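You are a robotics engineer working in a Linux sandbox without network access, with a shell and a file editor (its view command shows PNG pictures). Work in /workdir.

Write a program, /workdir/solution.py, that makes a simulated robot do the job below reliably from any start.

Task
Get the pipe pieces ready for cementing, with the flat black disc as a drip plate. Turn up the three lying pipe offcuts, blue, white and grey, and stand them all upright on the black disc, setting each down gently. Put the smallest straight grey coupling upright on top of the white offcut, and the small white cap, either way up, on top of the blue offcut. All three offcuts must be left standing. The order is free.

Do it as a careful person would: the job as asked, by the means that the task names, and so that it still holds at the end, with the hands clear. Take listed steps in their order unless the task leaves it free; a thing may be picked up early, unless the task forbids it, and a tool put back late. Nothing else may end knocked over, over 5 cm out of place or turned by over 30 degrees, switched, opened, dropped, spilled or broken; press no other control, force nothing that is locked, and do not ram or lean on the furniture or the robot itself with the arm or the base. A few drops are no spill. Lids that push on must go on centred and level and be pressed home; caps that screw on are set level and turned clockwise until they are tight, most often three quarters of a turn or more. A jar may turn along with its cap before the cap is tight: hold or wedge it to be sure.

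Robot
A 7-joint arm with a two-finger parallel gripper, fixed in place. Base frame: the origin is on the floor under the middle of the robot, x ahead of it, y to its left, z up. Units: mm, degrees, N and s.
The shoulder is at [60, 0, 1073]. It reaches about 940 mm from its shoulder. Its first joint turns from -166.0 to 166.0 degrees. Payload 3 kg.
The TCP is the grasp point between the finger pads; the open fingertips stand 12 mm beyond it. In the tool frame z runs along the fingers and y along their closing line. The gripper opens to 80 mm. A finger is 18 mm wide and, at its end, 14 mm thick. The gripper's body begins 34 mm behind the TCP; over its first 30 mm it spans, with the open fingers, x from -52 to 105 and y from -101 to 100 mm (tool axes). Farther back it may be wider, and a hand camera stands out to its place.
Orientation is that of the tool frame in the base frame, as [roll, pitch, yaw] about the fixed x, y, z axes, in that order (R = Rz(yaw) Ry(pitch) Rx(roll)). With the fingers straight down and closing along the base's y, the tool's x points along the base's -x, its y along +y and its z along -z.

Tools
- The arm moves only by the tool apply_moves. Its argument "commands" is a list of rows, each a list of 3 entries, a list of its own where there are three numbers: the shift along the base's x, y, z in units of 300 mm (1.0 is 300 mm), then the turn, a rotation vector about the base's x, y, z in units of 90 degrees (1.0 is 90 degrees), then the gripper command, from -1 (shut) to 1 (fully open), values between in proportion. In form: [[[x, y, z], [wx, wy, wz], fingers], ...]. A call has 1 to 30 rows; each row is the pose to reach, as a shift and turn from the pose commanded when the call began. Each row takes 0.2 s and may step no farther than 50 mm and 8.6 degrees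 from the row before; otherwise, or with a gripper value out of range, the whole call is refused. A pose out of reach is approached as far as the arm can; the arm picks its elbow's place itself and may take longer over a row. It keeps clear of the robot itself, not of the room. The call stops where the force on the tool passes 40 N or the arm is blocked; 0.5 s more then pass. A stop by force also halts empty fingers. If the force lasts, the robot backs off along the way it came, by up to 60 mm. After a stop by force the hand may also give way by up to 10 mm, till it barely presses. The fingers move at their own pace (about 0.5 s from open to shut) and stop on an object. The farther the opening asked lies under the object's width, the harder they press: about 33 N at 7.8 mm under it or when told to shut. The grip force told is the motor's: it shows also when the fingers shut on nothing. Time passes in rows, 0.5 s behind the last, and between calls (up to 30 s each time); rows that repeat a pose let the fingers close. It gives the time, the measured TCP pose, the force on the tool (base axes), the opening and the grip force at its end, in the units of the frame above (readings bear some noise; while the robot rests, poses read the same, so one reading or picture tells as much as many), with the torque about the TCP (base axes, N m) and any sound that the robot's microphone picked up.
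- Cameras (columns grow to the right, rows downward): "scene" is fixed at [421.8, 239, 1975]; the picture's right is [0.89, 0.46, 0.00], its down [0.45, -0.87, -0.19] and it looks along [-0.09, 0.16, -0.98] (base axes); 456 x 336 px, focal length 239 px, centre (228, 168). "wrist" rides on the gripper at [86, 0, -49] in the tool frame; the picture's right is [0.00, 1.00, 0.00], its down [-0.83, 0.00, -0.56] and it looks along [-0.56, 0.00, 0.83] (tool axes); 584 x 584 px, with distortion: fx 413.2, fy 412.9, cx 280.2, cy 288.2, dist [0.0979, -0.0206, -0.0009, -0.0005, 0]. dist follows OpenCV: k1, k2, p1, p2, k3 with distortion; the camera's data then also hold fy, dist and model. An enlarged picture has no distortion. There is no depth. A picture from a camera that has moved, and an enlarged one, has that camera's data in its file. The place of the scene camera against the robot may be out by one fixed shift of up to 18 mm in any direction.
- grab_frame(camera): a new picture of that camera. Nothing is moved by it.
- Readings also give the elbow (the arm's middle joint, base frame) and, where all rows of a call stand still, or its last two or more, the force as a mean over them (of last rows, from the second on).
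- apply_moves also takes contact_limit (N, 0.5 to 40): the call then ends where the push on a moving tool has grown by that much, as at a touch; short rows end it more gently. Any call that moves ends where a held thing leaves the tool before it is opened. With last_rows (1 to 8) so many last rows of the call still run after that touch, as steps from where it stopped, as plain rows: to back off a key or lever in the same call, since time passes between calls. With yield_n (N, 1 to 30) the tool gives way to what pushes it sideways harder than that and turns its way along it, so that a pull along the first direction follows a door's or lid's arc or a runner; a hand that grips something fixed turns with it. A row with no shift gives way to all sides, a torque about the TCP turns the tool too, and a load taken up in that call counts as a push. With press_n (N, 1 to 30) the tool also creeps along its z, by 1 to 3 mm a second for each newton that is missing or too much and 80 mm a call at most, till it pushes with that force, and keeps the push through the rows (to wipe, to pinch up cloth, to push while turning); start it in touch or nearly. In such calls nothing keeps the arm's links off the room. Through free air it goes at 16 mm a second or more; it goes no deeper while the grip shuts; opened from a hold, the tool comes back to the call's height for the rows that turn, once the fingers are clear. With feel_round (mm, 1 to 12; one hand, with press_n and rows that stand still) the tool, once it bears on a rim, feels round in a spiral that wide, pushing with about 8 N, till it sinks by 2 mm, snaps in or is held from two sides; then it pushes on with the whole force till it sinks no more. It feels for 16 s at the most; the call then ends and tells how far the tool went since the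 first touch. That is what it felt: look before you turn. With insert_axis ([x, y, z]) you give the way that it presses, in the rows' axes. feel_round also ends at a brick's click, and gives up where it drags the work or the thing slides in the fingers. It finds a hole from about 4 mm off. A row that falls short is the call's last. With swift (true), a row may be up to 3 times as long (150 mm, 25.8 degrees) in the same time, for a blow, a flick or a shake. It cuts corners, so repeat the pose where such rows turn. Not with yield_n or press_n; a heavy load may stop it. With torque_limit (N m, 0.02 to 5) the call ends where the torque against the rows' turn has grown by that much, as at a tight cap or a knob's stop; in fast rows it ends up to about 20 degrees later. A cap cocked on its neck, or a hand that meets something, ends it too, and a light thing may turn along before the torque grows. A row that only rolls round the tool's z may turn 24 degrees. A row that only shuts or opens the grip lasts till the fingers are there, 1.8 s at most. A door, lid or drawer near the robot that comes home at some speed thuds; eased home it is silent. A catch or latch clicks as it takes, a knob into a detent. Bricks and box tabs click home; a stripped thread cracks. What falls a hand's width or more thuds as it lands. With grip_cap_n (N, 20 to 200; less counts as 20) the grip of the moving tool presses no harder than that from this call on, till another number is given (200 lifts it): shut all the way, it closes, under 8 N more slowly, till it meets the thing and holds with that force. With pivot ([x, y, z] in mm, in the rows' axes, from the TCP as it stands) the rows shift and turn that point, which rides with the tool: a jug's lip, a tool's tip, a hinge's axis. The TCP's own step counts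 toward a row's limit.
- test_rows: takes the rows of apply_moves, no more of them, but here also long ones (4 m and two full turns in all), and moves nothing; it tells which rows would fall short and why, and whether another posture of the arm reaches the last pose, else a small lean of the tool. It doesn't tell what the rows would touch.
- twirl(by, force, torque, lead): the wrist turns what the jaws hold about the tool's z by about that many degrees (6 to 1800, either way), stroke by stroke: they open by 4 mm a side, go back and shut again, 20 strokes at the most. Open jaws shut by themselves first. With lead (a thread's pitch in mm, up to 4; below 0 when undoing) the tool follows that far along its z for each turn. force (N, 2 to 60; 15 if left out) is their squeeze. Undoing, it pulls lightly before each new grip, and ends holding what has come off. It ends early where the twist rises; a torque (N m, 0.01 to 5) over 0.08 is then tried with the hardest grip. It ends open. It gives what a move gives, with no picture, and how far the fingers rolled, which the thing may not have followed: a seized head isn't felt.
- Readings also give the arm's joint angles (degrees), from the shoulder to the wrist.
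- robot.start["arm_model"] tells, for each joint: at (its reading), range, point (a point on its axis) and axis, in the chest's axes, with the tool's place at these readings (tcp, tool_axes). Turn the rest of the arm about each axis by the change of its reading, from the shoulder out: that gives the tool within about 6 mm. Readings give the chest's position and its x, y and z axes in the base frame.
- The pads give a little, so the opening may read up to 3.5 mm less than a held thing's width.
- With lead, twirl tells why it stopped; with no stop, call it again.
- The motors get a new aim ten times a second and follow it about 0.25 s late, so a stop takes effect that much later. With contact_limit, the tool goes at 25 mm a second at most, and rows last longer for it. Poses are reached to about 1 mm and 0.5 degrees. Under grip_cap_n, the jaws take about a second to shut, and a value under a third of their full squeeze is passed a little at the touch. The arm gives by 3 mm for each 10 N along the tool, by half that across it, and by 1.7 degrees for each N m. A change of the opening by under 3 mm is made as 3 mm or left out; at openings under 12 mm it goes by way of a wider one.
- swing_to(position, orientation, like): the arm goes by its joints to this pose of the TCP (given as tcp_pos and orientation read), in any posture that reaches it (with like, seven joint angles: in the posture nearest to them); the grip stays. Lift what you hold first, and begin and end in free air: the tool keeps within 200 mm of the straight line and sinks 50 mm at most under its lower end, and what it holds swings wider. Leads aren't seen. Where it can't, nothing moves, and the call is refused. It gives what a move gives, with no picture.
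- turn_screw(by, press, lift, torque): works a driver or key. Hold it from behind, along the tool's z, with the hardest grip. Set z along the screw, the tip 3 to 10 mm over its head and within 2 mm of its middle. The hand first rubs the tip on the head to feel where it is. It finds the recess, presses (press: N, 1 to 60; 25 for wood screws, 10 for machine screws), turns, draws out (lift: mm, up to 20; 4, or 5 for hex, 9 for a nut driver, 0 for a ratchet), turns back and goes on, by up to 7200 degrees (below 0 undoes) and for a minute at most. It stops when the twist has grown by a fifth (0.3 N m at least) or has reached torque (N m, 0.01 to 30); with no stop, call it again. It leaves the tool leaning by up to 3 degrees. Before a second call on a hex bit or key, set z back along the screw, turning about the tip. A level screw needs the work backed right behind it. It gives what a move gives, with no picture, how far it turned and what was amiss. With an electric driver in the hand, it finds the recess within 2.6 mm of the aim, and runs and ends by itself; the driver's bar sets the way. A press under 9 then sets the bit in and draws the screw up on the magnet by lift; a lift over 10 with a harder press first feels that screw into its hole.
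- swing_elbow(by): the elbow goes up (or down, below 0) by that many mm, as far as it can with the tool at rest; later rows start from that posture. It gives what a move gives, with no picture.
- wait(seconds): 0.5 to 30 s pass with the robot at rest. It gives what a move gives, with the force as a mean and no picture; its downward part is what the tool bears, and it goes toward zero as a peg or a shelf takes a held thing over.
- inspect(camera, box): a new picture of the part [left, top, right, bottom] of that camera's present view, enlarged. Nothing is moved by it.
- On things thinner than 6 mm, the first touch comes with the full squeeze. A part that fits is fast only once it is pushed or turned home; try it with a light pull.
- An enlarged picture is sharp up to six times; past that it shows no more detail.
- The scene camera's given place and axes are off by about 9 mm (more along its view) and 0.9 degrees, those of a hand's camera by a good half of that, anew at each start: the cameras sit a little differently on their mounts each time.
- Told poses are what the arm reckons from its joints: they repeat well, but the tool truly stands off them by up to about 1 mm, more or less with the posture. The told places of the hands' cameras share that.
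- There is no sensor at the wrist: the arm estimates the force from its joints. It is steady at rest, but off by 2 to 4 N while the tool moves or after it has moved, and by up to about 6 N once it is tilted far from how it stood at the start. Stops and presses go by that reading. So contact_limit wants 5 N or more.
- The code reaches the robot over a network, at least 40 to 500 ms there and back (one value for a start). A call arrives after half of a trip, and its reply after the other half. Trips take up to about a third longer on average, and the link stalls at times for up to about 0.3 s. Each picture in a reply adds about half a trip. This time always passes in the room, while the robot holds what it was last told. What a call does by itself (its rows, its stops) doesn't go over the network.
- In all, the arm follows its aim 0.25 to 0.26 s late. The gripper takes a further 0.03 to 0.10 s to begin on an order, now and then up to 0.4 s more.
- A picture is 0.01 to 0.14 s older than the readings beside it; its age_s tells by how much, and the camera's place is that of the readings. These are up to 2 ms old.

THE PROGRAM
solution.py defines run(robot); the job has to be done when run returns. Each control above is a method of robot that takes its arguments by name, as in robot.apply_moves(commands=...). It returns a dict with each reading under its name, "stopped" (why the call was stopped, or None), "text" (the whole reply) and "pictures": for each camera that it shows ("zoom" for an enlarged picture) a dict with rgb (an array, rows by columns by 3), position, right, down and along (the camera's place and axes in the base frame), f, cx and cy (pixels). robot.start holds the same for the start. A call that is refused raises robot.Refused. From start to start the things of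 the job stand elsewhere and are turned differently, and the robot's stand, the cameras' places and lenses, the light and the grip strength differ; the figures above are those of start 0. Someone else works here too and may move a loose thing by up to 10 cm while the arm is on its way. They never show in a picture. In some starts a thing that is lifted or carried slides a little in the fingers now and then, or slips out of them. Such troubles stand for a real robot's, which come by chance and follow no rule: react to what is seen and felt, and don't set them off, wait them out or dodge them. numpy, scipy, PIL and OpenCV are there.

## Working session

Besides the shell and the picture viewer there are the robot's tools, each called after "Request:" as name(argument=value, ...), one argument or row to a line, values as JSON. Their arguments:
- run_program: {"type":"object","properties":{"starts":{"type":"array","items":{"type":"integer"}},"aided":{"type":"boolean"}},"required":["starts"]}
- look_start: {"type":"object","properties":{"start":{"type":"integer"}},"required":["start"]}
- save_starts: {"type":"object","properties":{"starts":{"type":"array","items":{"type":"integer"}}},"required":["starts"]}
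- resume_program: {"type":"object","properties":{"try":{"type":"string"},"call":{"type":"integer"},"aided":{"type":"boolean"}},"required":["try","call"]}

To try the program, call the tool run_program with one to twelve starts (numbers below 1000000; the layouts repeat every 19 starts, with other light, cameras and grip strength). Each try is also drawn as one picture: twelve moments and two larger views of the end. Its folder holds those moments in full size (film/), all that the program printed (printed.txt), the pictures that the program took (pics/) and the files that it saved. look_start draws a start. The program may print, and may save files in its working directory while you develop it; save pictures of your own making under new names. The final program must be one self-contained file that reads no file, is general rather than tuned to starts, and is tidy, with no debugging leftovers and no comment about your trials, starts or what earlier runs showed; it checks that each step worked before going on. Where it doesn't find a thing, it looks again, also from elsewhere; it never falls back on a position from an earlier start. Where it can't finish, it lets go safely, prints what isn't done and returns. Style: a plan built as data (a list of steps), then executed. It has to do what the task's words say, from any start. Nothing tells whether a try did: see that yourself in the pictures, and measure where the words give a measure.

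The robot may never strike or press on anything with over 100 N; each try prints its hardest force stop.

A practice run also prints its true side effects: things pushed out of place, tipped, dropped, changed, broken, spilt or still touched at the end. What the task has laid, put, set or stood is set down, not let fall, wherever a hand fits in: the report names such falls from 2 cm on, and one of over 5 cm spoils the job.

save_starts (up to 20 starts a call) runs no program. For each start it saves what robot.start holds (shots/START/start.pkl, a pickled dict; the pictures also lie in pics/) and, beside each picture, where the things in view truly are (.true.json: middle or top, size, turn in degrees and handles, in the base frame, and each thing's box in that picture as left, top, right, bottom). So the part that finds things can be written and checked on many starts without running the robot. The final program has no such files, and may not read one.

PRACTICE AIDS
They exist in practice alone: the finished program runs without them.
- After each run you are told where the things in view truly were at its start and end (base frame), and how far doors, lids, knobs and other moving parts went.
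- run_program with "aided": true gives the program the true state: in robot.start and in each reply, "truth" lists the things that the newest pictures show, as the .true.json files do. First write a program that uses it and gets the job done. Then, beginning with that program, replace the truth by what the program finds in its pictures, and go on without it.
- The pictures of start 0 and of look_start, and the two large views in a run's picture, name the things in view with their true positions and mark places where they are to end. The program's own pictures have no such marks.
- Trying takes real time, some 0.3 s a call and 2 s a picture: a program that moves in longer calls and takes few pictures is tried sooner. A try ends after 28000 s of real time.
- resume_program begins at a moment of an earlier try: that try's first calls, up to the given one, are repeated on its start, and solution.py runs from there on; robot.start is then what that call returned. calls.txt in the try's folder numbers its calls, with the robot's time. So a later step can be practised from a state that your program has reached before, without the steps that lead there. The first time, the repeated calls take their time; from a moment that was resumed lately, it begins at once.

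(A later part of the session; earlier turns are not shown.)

```bash
cd /workdir; cat dev/p7_job.py
```

```text
# --------------------------------------------------------------------------- doing the job

MOST_MISHAPS = 12                                        # for any one thing
ELBOW_ROOM = 220.0                                       # things this close may bar the way to another

# Leans for taking a thing, in groups; the most wished first.
TO_TURN_UP = (42, 46, 38, 52, 58), (-60,)
ONTO_DISC = (35, 45, 20), (-35,)
OUT_OF_TRAY = (-15, 8, 0), (-30, -38), (16, 25, 35)
ONTO_OFFCUT = (-38, -30, -45), (-15, 8, 0), (16, 25, 35)
TO_LAY_DOWN = ((46, -58, 39),)
TO_SHIFT_STANDING = ((8, 0, 16, -15, -25, 25, -35, 35, -45),)
TO_SHIFT_LYING = ((90, 75, 62, -75, 50, -60),)


class Job(Scout):
    """Works through a plan, always from what the room is seen to be like."""

    def __init__(self, robot, plan):
        super().__init__(robot)
        self.plan = plan
        self.mishaps = Counter()
        self.failed_poses = []
        self.past_strokes = []
        self.blank_readings = 0
        self.sought = None              # a thing that others are being put aside for

    # ---- choosing how to take a thing and where to put it

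    def places_on_base(self, step):
        """Where the thing's middle may go, and a cost for each place; the cheapest first."""
        base, rise = self.room.tubes[step.base], UP * step.thing.length / 2
        if step.base != DISC:
            return (base.top + rise)[None], np.zeros(1)
        ahead = bearing(base.centre - self.planner.arm.shoulder)
        wished = {other.thing: base.top + other.spot[0] * heading(ahead) + other.spot[1] * heading(ahead + 90)
                  for other in self.plan if other.base == DISC and not self.is_done(other)}
        feet = np.vstack([wished.pop(step.thing)] + [base.top + out * heading(ahead + np.arange(0.0, 360, 600 / out))
                                                     for out in (15, 30, 48)])
        free = self.free_around(feet + 12 * UP, step.thing, DISC)
        cost = np.linalg.norm(feet - feet[0], axis=1) / 12 + np.maximum(48 - free, 0) / 2
        for spot in wished.values():
            cost += np.maximum(64 - np.linalg.norm(feet - spot, axis=1), 0) / 4
        best = ranked(np.where(free > 30, cost, np.inf))
        return feet[best] + rise, cost[best]

    def places_on_bench(self, tube, upright):
        """Free places on the bench near the thing, to put it down and take it anew."""
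        room = self.room
        feet = room.bench.point(np.arange(110.0, 300, 45)[:, None], np.arange(*room.span, 40)).reshape(-1, 3)
        free = self.free_around(feet + 3 * UP, tube.kind) - (0 if upright else tube.kind.length / 2)
        reach = np.linalg.norm((feet - self.planner.arm.shoulder)[:, :2], axis=1)
        cost = (np.linalg.norm((feet - tube.centre)[:, :2], axis=1) / 200 + np.abs(reach - 600) / 200
                + np.maximum(120 - free, 0) / 15)
        best = ranked(np.where(free > 45, cost, np.inf))[:12]
        return feet[best] + UP * (tube.kind.length / 2 if upright else tube.kind.radius * FLAT), cost[best]

    def free_around(self, points, *ignored):
        """Distance from the points to the tray and to the other things."""
        free = [tube.distance(points) for kind, tube in self.room.tubes.items() if kind not in ignored]
        return np.min(free + [self.room.tray.beyond(points, TRAY_OUTSIDE)], axis=0)

    def failures(self, poses):
        """How often a pose like each of these has been tried in vain."""
        return np.array([sum(stretch(pose, failed, 15, 15) < 1 for failed in self.failed_poses) for pose in poses])

    def discouragement(self, poses):
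        """A cost for having failed in such a pose, which after a second time rules it out."""
        failures = self.failures(poses)
        return np.where(failures < 2, failures, np.inf)

    def ways_to_place(self, held, places, upright, slack=0.0):
        """(middle, azimuth) pairs for setting the held thing down, the best first."""
        places, shape = list(zip(*places)), hand_shape(release_opening(held.kind)) - (0, 0, 0, slack)
        for first in range(0, len(places), 8):
            centres, azimuths, costs = map(np.array, zip(*[
                (centre, azimuth, cost) for centre, cost in places[first:first + 8]
                for azimuth in self.planner.azimuths(centre)]))
            poses = place_poses(held, centres, azimuths, upright)
            costs = costs + self.planner.rate(standoff(poses), poses, shape) + self.failures(poses)
            if np.isfinite(costs).any():
                return [(centres[i], azimuths[i]) for i in ranked(costs)]
        return []

    def ways_to_pick(self, tube, grip):
        """Poses for taking the thing in this grip, the best first."""
        poses = pick_poses(tube, grip, self.planner.azimuths(tube.centre, 7.5))
        cost = self.planner.rate(self.planner.hover(poses), poses, hand_shape(grip.opening))
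        cost += self.discouragement(poses) + np.abs(poses[:, 3] - self.hand.pose[3]) / 1000
        return poses[ranked(cost)]

    def choose_grip(self, kind, step=None):
        """A grip and poses that take the thing to its base or, failing that, aside; None if there are none."""
        room, tube = self.room, self.room.tubes[kind]
        if room.borne_by(kind):
            return None
        options = []                                        # leans, places and whether it ends upright
        if tube.upright and tube.way < 0:
            options.append((TO_LAY_DOWN, self.places_on_bench(tube, False), False))
        elif step is not None and self.is_ready(step.base) and not tube.unread:
            leans = (TO_TURN_UP if not tube.upright else ONTO_DISC if step.base == DISC
                     else OUT_OF_TRAY if room.tray.holds(tube.centre) else ONTO_OFFCUT)
            options.append((leans, self.places_on_base(step), True))
        if step is not None and not tube.upright:           # standing free, it shows all its sides and suits any grip
            options.append((TO_TURN_UP, self.places_on_bench(tube, True), True))
        options.append((TO_SHIFT_STANDING if tube.upright else TO_SHIFT_LYING,
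                        self.places_on_bench(tube, tube.upright), tube.upright))
        for leans, places, upright in options:
            for grip in (grip for group in leans for grip in grips(kind, group)):
                poses = self.ways_to_pick(tube, grip)
                with room.without(kind):
                    if len(poses) and self.ways_to_place(as_held(tube, grip, poses[0, :3], tool_axes(poses[0])),
                                                         places, upright):
                        return grip, poses
        return self.choose_askew_grip(tube)

    def choose_askew_grip(self, tube):
        """A grip and poses that get a short, lying thing out of where no square grip fits; None if there are none."""
        if not tube.upright and tube.kind.short:
            for short, opening, lean in itertools.product((0.0, 8.0, 16.0), (42.0, 50.0, 58.0), TO_SHIFT_LYING[0]):
                grip = Grip(lean, tube.kind.length / 2 - short, opening, askew=True)
                poses = self.ways_to_pick(tube, grip)
                if len(poses):
                    return grip, poses
        return None

    def choose_blocker(self, kind, spared):
        """The thing to put aside first so that this one can be taken; None if that would not help."""
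        room = self.room
        gaps = {other: apart(tube.centre, room.tubes[kind].centre) for other, tube in room.tubes.items()
                if other in TOP_DOWN and other not in (kind, DISC, *spared)}
        near = [other for other in sorted(gaps, key=gaps.get) if gaps[other] < ELBOW_ROOM]
        with room.without(*near):
            if not near or self.choose_grip(kind) is None:
                return None
        for other in near:
            with room.without(other, *room.borne_by(other)):
                if self.choose_grip(kind) is not None:
                    return other
        return near[0]

    def strokes(self, tube):
        """Free strokes along the ground that give the thing more room, the best first."""
        room, skin = self.room, tube.skin()
        first, step = (room.tray.yaw, 9) if tube.upright else (bearing(tube.axis), 30 if tube.kind.short else 90)
        strokes = np.vstack([length * heading(first + np.arange(0.0, 360, step)) for length in (26.0, 42.0, 60.0)])
        brink, cost = min(10.0, room.bench.depth(skin).min() - 5), np.full(len(strokes), np.inf)
        with room.without(DISC):
            for i, stroke in enumerate(strokes):
                gaps = room.distances(skin[skin[:, 2] > tube.centre[2]] + np.linspace(STILL, stroke, 8)[:, None]).min(2)
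                free = np.all(gaps > np.minimum(gaps[:, :1] - 0.5, 1.5))    # it may brush along what it touches now
                gain = room.crowding(tube.centre) - room.crowding(tube.centre + stroke)
                if gain > 0.01 and free and room.bench.depth(skin + stroke).min() > brink:
                    cost[i] = np.linalg.norm(stroke) / 1500 - gain
        return strokes[ranked(cost)]

    def choose_rake(self, tube):
        """Poses to begin in, a stroke, whether the fingers go on top for want of room behind, and their opening."""
        def tries_in_vain(way):
            return sum(apart(place, tube.centre) < 8 and on_top == way[0] and unit(stroke) @ unit(way[1]) > 0.9
                       for place, stroke, on_top in self.past_strokes)

        planner = self.planner
        with self.room.without(tube.kind):
            ways = itertools.product((False, True), self.strokes(tube), (FULL_OPENING, 0.0))
            for on_top, stroke, opening in sorted(ways, key=tries_in_vain):
                shape = hand_shape(opening)
                poses = rake_poses(tube, bearing(stroke), planner.azimuths(tube.centre).mean(), opening, on_top)
                for way in (STILL, stroke):
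                    poses = poses[planner.gap(shifted(poses, way), shape[::9]) > 0]
                cost = sum(planner.rate(ends, poses, shape) for ends in (planner.hover(poses), shifted(poses, stroke)))
                cost += np.abs(poses[:, 4:]).sum(1) / 60 + self.discouragement(poses)
                if np.isfinite(cost).any():
                    return poses[ranked(cost)], stroke + 3 * unit(stroke), on_top, opening
        raise Cornered(f"found no way to take the {tube.kind.name}")

    # ---- picking and placing

    def take(self, kind, step=None, spared=()):
        """Pick the thing up. If there is no way to it, put aside what bars it, or get it into the open."""
        for _ in range(6):
            if choice := self.choose_grip(kind, step):
                self.pick(kind, *choice)
                if choice[0].askew:
                    self.let_go()
                return
            if blocker := self.choose_blocker(kind, spared):
                self.sought = self.sought or kind
                spared += (blocker,)
                self.find(blocker)
                self.take(blocker, None, spared + (kind,))
                if self.hand.held is not None:
                    self.put_aside()
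            else:
                self.rake(kind)
            self.find(kind)
        raise Cornered(f"the {kind.name} is still out of the fingers' reach")

    def rake(self, kind):
        """Draw the thing with a fingertip to where there is more room round it."""
        hand, room = self.hand, self.room
        poses, stroke, on_top, opening = self.choose_rake(room.tubes[kind])
        self.failed_poses.append(poses[0])
        self.past_strokes.append((room.tubes[kind].centre, stroke, on_top))
        hand.set_fingers(opening)
        hovers = self.planner.hover(poses)
        pose = poses[(hovers == self.approach(kind, hovers)).all(1).argmax()]
        if hand.feel_toward(shifted(pose, 5 * on_top * UP), 6, 2.5):
            raise Knock(f"the hand met something over the {kind.name}")
        if on_top:
            hand.feel_toward(shifted(pose, -6 * UP), 5, 0.6)
            pose = shifted(hand.pose, -1.0 * UP)
        if hand.feel_toward(shifted(pose, stroke), 9, 2.5):
            raise Knock(f"the {kind.name} met something as it was drawn")
        room.tubes[kind] = replace(room.tubes[kind], centre=room.tubes[kind].centre + stroke)
        self.failed_poses.pop()
        back = shifted(hand.pose, 4 * UP if on_top else -2 * unit(stroke))
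        hand.follow([hand.pose, back, shifted(back, (self.planner.hover(pose) - pose)[:3])], 0.5)

    def pick(self, kind, grip, poses):
        hand, room = self.hand, self.room
        self.failed_poses.append(poses[0])
        hand.set_fingers(grip.opening)
        hover = self.approach(kind, self.planner.hover(poses))
        tube = room.tubes[kind]
        poses = pick_poses(tube, grip, hover[3] + np.array([-20.0, 0.0, 20.0]))
        pose = poses[np.abs(poses[:, 3] - hover[3]).argmin()]
        hand.settle_at(self.planner.hover(pose, 0.7 * HOVER))
        if not hand.feel_toward(pose, 10, 5.0):
            hand.settle_at(pose)
        elif hand.pose[2] < pose[2] + 8:                    # the fingertips are on the ground already
            hand.settle_at(shifted(hand.pose, 2 * UP))
        else:
            raise Knock(f"the fingers met something over the {kind.name}")
        held = as_held(tube, grip, hand.origin, hand.axes)
        hand.set_fingers(0.0)
        if not -4.2 < hand.width - 2 * kind.radius < (kind.length if grip.askew else 4.2):
            hand.set_fingers(grip.opening)
            raise Knock(f"the fingers did not close on the {kind.name}")
        hand.held = held
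        del room.tubes[kind]
        self.failed_poses.pop()
        hand.follow([hand.pose, self.planner.hover(pose, 25.0)], 0.6)

    def measure_load(self):
        """See how the held thing sits now; the pads keep it centred along their closing line."""
        fit = fit_load(self.hand.picture(), self.hand.held)
        if fit.support > 0.4:
            leeway = np.array([np.inf, 2.0, np.inf])
            self.hand.held = replace(fit.tube, centre=np.clip(fit.tube.centre, -leeway, leeway))

    def set_down(self, places, upright, base=None):
        """Carry the held thing to one of the places, lower it till it touches, and let go."""
        hand, room, kind = self.hand, self.room, self.hand.held.kind
        self.measure_load()
        ways = self.ways_to_place(hand.held, places, upright) or self.ways_to_place(hand.held, places, upright, 2.5)
        if not ways:
            raise Unreachable(f"found no place for the {kind.name}")
        goals = standoff(place_poses(hand.held, *map(np.array, zip(*ways)), upright))
        if base is None:
            goal, shift = self.travel(goals), STILL
        else:
            before = room.tubes[base]
            goal = self.approach(base, goals)
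            shift = room.tubes[base].centre - before.centre
        centre, azimuth = ways[np.abs(goals - goal).sum(1).argmin()]
        centre = centre + shift
        self.failed_poses.append(place_poses(hand.held, [centre], [azimuth], upright)[0])
        for _ in range(2):
            self.measure_load()
            (pose,) = place_poses(hand.held, [centre], [azimuth], upright)
            if self.planner.gap(pose[None], hand_shape(release_opening(kind)))[0] < -3.5:
                raise Trouble(f"there is no room to set the {kind.name} down as it is held")
            above = shifted(pose, 13 * UP)
            if above[2] > hand.pose[2] + 3:                 # it has slid down, so rise before going across
                hand.settle_at(shifted(hand.pose, (above - hand.pose)[2] * UP))
            hand.settle_at(above)
        if not hand.feel_toward(shifted(pose, -10 * UP), 5, 0.8):
            hand.follow([hand.pose, shifted(pose, 25 * UP)], 0.5)
            raise Knock(f"the {kind.name} met nothing to stand on")
        placed = Tube(kind, centre, UP if upright else heading(bearing(hand.load[0].axis)), hand.held.way)
        room.tubes[kind], hand.held = placed, None
        self.failed_poses.pop()
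        room.doubtful.add(kind)
        hand.set_fingers(release_opening(kind))
        hand.follow([hand.pose, standoff(hand.pose)], 0.5)
        if self.sight(hand.picture(), placed, 5, strict=True):
            room.note(placed)

    def put_aside(self):
        """Set the held thing on the bench: standing if it is held about upright or is to be read, else lying."""
        (tube,) = self.hand.load
        steep = tube.unread or (abs(tube.axis[2]) > (0.3 if tube.kind.short else 0.7) and tube.way >= 0)
        for upright in (steep, not steep):
            with suppress(Unreachable):
                return self.set_down(self.places_on_bench(tube, upright), upright)
        self.let_go()
        raise Knock(f"the {tube.kind.name} had to be put down askew")

    def let_go(self):
        """Lower the held thing, however it sits in the fingers, till it touches the bench, and leave it."""
        hand, room, kind = self.hand, self.room, self.hand.held.kind
        centres, costs = self.places_on_bench(hand.load[0], False)
        turns = np.array([0.0, -50.0, 50.0])
        azimuths = np.tile(hand.pose[3] + turns, len(centres))
        poses = posed(np.repeat(centres, len(turns), axis=0) + 90 * UP, azimuths, *hand.pose[4:])
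        poses[:, :3] -= tool_axes(poses) @ hand.held.centre
        with suppress(Unreachable):
            self.travel(poses[ranked((costs[:, None] + np.abs(turns) / 50).ravel() + self.planner.strain(poses))])
        while hand.pose[2] > room.bench.top and not hand.feel_toward(shifted(hand.pose, -40 * UP), 6, 2.0):
            pass
        room.tubes[kind], hand.held = room.landed(hand.load[0]), None
        room.doubtful.add(kind)
        hand.set_fingers(hand.width + 13)
        hand.follow([hand.pose, standoff(hand.pose)], 0.5)

    # ---- working through the plan

    def is_done(self, step):
        return (self.room.stands_on(step.thing, step.base) and self.is_ready(step.base)
                and (not step.thing.marked or self.room.tubes[step.thing].way > 0))

    def is_ready(self, base):
        return all(self.is_done(step) for step in self.plan if step.thing == base)

    def next_step(self):
        """The first step that is open, can be tried and has not been given up; a sought thing's comes first."""
        steps = [step for step in self.plan if not self.is_done(step) and self.mishaps[step.thing] < MOST_MISHAPS]
        sought = [step for step in steps if step.thing == self.sought]
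        return next(iter(sought + [step for step in steps if self.is_ready(step.base)]), None)

    def do(self, step):
        hand, room = self.hand, self.room
        if step.base not in room.tubes:
            self.find(step.base)
        if hand.held is None:
            self.find(step.thing)
            if room.tubes[step.thing].unread:
                self.read_way_up(step.thing)
                self.blank_readings += room.tubes[step.thing].unread
            if room.tubes[step.thing].unread and self.blank_readings > 3:
                print(f"The print on the {step.thing.name} does not show, so its way up is a guess.")
                room.tubes[step.thing] = replace(room.tubes[step.thing], way=1)
            if self.is_done(step):
                return
            self.take(step.thing, step)
        if hand.held is None:                               # it was only got into the open
            return
        if self.is_ready(step.base) and hand.held.way >= 0 and not hand.held.unread:
            with suppress(Unreachable):
                return self.set_down(self.places_on_base(step), True, step.base)
        self.mishaps[step.thing] += 1
        self.put_aside()

    def recover(self, trouble):
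        """After a mishap: back away, and doubt whatever may have been knocked."""
        hand, room = self.hand, self.room
        if hand.dropped is not None:
            room.tubes[hand.dropped.kind] = room.landed(hand.dropped)
            room.doubtful.add(hand.dropped.kind)
            hand.dropped = None
        if isinstance(trouble, Cornered):                   # folded tighter, the arm has more ways near its base
            self.planner.arm.fold = FULL_FOLD
        if isinstance(trouble, Knock):
            room.doubtful |= {kind for kind, tube in room.tubes.items()
                              if kind in TOP_DOWN and apart(tube.centre, hand.origin) < 150}
        if self.planner.gap(hand.pose[None], hand.shape)[0] < 20:
            ways_out = [[hand.pose, away] for away in (shifted(hand.pose, 50 * UP), standoff(hand.pose))]
            with suppress(Trouble):
                hand.follow(max(ways_out, key=lambda path: self.planner.gap(sampled(path)[1:], hand.shape).min()), 0.5)

    def attempt(self, subject, action, *arguments):
        """Run one piece of work; a mishap is told, counted against its subject and recovered from."""
        try:
            action(*arguments)
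            return True
        except Trouble as trouble:
            print(f"Trying again: {trouble}.")
            self.mishaps[subject] += trouble.weight
            self.recover(trouble)
            return False

    def work(self):
        hand, room = self.hand, self.room
        if not any(self.attempt(None, self.survey) for _ in range(4)):
            return
        reviewed = False
        for _ in range(MOST_MISHAPS * 12):
            step = self.next_step()
            in_doubt = [kind for kind in TOP_DOWN if kind in room.doubtful and self.mishaps[kind] < MOST_MISHAPS
                        and (step is None or kind != step.thing)]
            if in_doubt:
                self.attempt(in_doubt[0], self.find, in_doubt[0])
            elif hand.held is not None and (step is None or step.thing != hand.held.kind or self.flipped):
                self.attempt(hand.held.kind, self.put_aside)
            elif step is not None:
                if self.attempt(step.thing, self.do, step):
                    self.sought = None
                reviewed = False
            elif not reviewed:
                room.doubtful |= set(TOP_DOWN)
                reviewed = True
            else:
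                return


def run(robot):
    job = Job(robot, PLAN)
    try:
        job.work()
    except Exception as error:                              # whatever it was, leave the room safe
        print(f"Stopped early: {error!r}.")
    if job.hand.held is not None:
        with suppress(Trouble):
            job.let_go()
    for step in PLAN:
        if not job.is_done(step) or step.thing in job.room.doubtful:
            print(f"Not done: the {step.thing.name} is not seen standing on the {step.base.name}.")
```

```bash
cd /workdir; cat dev/t_rest.py dev/rest.sh; cat /tmp/dbg.py; cat /tmp/sub.py; diff -r dev/old7 dev 2>/dev/null | grep -v '^Only' | head -150
```

```text
"""Fake jobs with one thing come to rest in an awkward place: python dev/t_rest.py KIND CATS first count [-v] [variant.py]"""
import sys; ARG=sys.argv[1:]; sys.argv=sys.argv[:1]+[a for a in ARG if a=='-v']
exec(open('/workdir/dev/fake.py').read().split("if __name__")[0])
_ri=Planner.route_ideas; Planner.route_ideas=lambda s,a,b: itertools.islice(_ri(s,a,b),70)
def true_gap(r,t):
    p=t.skin(); p=np.vstack([p,t.top,t.foot]); ins=r.tray.beyond(p,TRAY_INSIDE); g=[np.maximum(-ins,ins-4).min(),550-r.bench.depth(p).max()]
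    g+=[min(o.distance(p).min(),t.distance(o.skin()).min()) for o in list(r.tubes.values())+r.elbows if o.kind not in (t.kind,DISC)]
    d=np.linalg.norm((p-r.tubes[DISC].centre)[:,:2],axis=1); on=apart(t.centre,r.tubes[DISC].centre)<70
    return min(g+[1 if on else d.min()-76])
def slide(r,t,way,most):
    for _ in range(int(most*2)):
        n=replace(t,centre=t.centre+.5*way)
        if true_gap(r,n)<min(.2,true_gap(r,t)-.01): break
        t=n
    return t
def rake(s,kind):
    old=s.choose_rake; got=[]
    def spy(t): got.append(old(t)); return got[-1]
    s.choose_rake=spy
    try: _rake(s,kind)
    finally: del s.choose_rake
    stroke,top=got[0][1:3]; t=F.room.tubes[kind]; F.ev.append('top' if top else 'rake'); L=np.linalg.norm(stroke)-3
    F.room.tubes[kind]=slide(F.room,t,unit(stroke),L if not top else .3*L if t.upright else F.rng.uniform(-3,4))
Job.rake=rake
if V: _tag('rake')
for f in ARG:
    if f.endswith('.py'): exec(open(f).read())
def place(r,kind,cat,g):
    tr=r.tray; u,v=heading(tr.yaw),heading(tr.yaw+90); b=r.bench; a0=b.along(tr.centre); disc=r.tubes[DISC].centre
    while 1:
        way,most=STILL,0
        if cat=='A': c=tr.centre+g.uniform(-150,120)*u-(205+kind.length/2+kind.radius)*v; way,most=v,100
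        if cat=='B': c=tr.centre+150*u-200*v; w=heading(tr.yaw-45+g.uniform(-60,40)); c=c+g.normal(size=3)*10+(kind.length/2+35)*w; way,most=-w,g.uniform(10,50)
        if cat=='C': c=b.point(g.uniform(400,530),a0-g.uniform(230,650)); way,most=heading(b.yaw),g.choice((0,150))
        if cat=='D': c=b.point(g.uniform(420,530),a0-g.uniform(100,230))
        if cat=='E': c=tr.centre+g.uniform(-120,40)*u+g.uniform(-170,170)*v; way,most=heading(g.uniform(0,360)),g.choice((0,100))
        if cat=='F': w=heading(g.uniform(0,360)); c=disc+g.choice((g.uniform(0,55),140))*w; way,most=-w,60*(apart(c,disc)>100)
        if cat=='G': c=b.point(g.uniform(15,70),a0-g.uniform(100,300))
        c[2]=r.ground(c); up=kind==CAP or (kind==COUPLING and g.random()<.25)
        t=replace(standing(kind,c),way=int(kind.marked*g.choice((1,-1)))) if up else Tube(kind,c+FLAT*kind.radius*UP,heading(g.uniform(0,360)),int(kind.marked))
        if true_gap(r,t)>.2 and r.tray.holds(c)==(cat=='E'): return slide(r,t,way,most)
def case(kind,cat,seed):
    global F
    F=Fake(seed); F.movee=None; F.slip=0; r=F.room; job=Job(F,PLAN); c=r.tubes[DISC].top; ah=bearing(c-job.planner.arm.shoulder)
    k=[s.thing for s in PLAN].index(kind); job.plan=PLAN[:k+1]; t0=time.process_time()
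    for s in PLAN[:k]: r.tubes[s.thing]=replace(standing(s.thing,c+s.spot[0]*heading(ah)+s.spot[1]*heading(ah+90) if s.base==DISC else r.tubes[s.base].top),way=int(s.thing.marked))
    t=r.tubes[kind]=place(r,kind,cat,np.random.default_rng([seed,ord(cat)]))
    def survey():
        room=job.room; room.bench=replace(r.bench,doubt=10,low_from=r.bench.along(r.tray.centre)-208); room.tray=r.tray; room.tubes=dict(r.tubes); room.elbows=r.elbows
        room.tubes[kind]=replace(t,way=0,axis=UP if t.upright else t.axis)
        pl=room.bench.along(np.array([room.tray.centre]+[u.centre for u in true_room(seed%19).tubes.values()])); room.span=pl.min(),pl.max()
    job.survey=survey; out=io.StringIO()
    with contextlib.redirect_stdout(sys.stdout if V else out): job.work()
    ok=all(r.stands_on(s.thing,s.base) for s in job.plan) and (k<3 or r.tubes[COUPLING].way==1)
    tr=Counter(l.replace('Trying again: ','').replace(kind.name,'it')[:40] for l in out.getvalue().splitlines())
    print(cat,seed,'ok  ' if ok else 'FAIL',f"yaw {r.bench.yaw:.0f} front {r.bench.front:.0f} d {r.bench.depth(t.centre):.0f} a {r.bench.along(t.centre-r.tray.centre):.0f}",'up' if t.upright else f"ax {(bearing(t.axis)-r.bench.yaw)%180:.0f}",
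          f"m{job.mishaps[kind]} calls {F.calls} rakes {F.ev.count('rake')} top {F.ev.count('top')} cpu {time.process_time()-t0:.0f}",sorted(F.hits) or '',dict(tr) or '',flush=True)
if __name__=='__main__':
    for seed in range(int(ARG[2]),int(ARG[2])+int(ARG[3])):
        for cat in ARG[1]: case(eval(ARG[0]),cat,seed)
#!/bin/bash
# rest.sh KIND CATS first count(each of two halves) [variant]
cd /workdir; python dev/t_rest.py $1 $2 $3 $4 $5 > /tmp/r0.txt 2>&1 & python dev/t_rest.py $1 $2 $(($3+$4)) $4 $5 > /tmp/r1.txt 2>&1; wait
sort -s -k1,1 /tmp/r0.txt /tmp/r1.txt > /tmp/r.txt; cut -c1-3,4- /tmp/r.txt | awk '{n[$1]++; if($3=="ok")k[$1]++} END{for(c in n) printf "%s %d/%d  ",c,k[c],n[c]; print ""}'
grep -vE " ok .* m[0-2] .*top [0-2] cpu [0-9]+ *$" /tmp/r.txt | sed "s/, 'The print on.*//" | cut -c1-190
MOST_MISHAPS=3
_cg=Job.choose_grip
def cg(s,kind,step=None):
    t=s.room.tubes[kind]; pl=s.planner; print('TUBE',t.centre.round(),t.axis.round(2),t.way,'bearing',bearing(t.centre-pl.arm.shoulder).round(),'reach',round(apart(t.centre,pl.arm.shoulder)))
    for lean in ((42,58,70,-60) if not t.upright else (8,-15,-25,25,-35,35,-45)):
        for grip in list(grips(kind,[lean]))[::2]:
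            poses=pick_poses(t,grip,pl.azimuths(t.centre,7.5))
            if not len(poses): continue
            g=pl.gaps(poses,hand_shape(grip.opening)); ok,q=pl.arm.solve(poses); st=pl.strain(poses); hv=pl.hover(poses); g2=pl.gaps(hv,hand_shape(grip.opening)); st2=pl.strain(hv)
            for i in (range(len(poses)) if len(poses)<4 else np.argsort(-g.min(0))[:3]): print('  ',lean,round(grip.depth),poses[i,3:5].round(),'gap',g[:,i].min().round(1),g[:,i].argmin(),'hover',g2[:,i].min().round(1),'reach',ok[i],q[i].round(),st[i].round(1),st2[i].round(1))
    return _cg(s,kind,step)
Job.choose_grip=cg
import glob
def sub(old,new):
    n=0
    for p in sorted(glob.glob('/workdir/dev/p[1-7]_*.py')):
        s=open(p).read()
        if old in s:
            assert s.count(old)==1,old; open(p,'w').write(s.replace(old,new)); n+=1
    assert n==1,old
diff -r dev/old7/p1_base.py dev/p1_base.py
73,74c73,74
< TRAY_INSIDE, TRAY_OUTSIDE = np.array([146.0, 196.0]), np.array([158.0, 208.0])
< TRAY_FLOOR, TRAY_RIM = 4.0, 110.0
---
> TRAY_INSIDE, TRAY_OUTSIDE = np.array([146.0, 196.0]), np.array([158.0, 208.0])    # the outside is its lip's
> TRAY_FLOOR, TRAY_WALL, TRAY_LIP, TRAY_RIM = 4.0, 4.0, 96.0, 110.0
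265,266c265,268
<         walls = outside_corner(np.maximum(-inside, self.beyond(points, TRAY_OUTSIDE)), height - TRAY_RIM)
<         return np.minimum(walls, outside_corner(inside, height - TRAY_FLOOR)) - self.doubt
---
>         walls = outside_corner(np.maximum(-inside, inside - TRAY_WALL), height - TRAY_RIM)
>         lip = outside_corner(np.maximum(-inside, self.beyond(points, TRAY_OUTSIDE)),
>                              np.maximum(TRAY_LIP - height, height - TRAY_RIM))
>         return np.min([walls, lip, outside_corner(inside, height - TRAY_FLOOR)], axis=0) - self.doubt
diff -r dev/old7/p7_job.py dev/p7_job.py
23a24
>         self.past_strokes = []
99,101c100
<         elif tube.unread:                                   # all its sides show once it stands free
<             options.append((TO_SHIFT_STANDING if tube.upright else TO_TURN_UP, self.places_on_bench(tube, True), True))
<         elif step is not None and self.is_ready(step.base):
---
>         elif step is not None and self.is_ready(step.base) and not tube.unread:
104a104,105
>         if step is not None and not tube.upright:           # standing free, it shows all its sides and suits any grip
>             options.append((TO_TURN_UP, self.places_on_bench(tube, True), True))
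149c150,151
<                 swept = skin[skin[:, 2] > tube.centre[2]] + np.linspace(STILL, stroke, 8)[1:, None]
---
>                 gaps = room.distances(skin[skin[:, 2] > tube.centre[2]] + np.linspace(STILL, stroke, 8)[:, None]).min(2)
>                 free = np.all(gaps > np.minimum(gaps[:, :1] - 0.5, 1.5))    # it may brush along what it touches now
151c153
<                 if gain > 0.01 and room.distances(swept).min() > 1.5 and room.bench.depth(skin + stroke).min() > brink:
---
>                 if gain > 0.01 and free and room.bench.depth(skin + stroke).min() > brink:
156a159,162
>         def tries_in_vain(way):
>             return sum(apart(place, tube.centre) < 8 and on_top == way[0] and unit(stroke) @ unit(way[1]) > 0.9
>                        for place, stroke, on_top in self.past_strokes)
> 
159c165,166
<             for on_top, stroke, opening in itertools.product((False, True), self.strokes(tube), (FULL_OPENING, 0.0)):
---
>             ways = itertools.product((False, True), self.strokes(tube), (FULL_OPENING, 0.0))
>             for on_top, stroke, opening in sorted(ways, key=tries_in_vain):
196a204
>         self.past_strokes.append((room.tubes[kind].centre, stroke, on_top))
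265c273
<                 raise Trouble(f"the {kind.name} has slid too far in the fingers")
---
>                 raise Trouble(f"there is no room to set the {kind.name} down as it is held")
```

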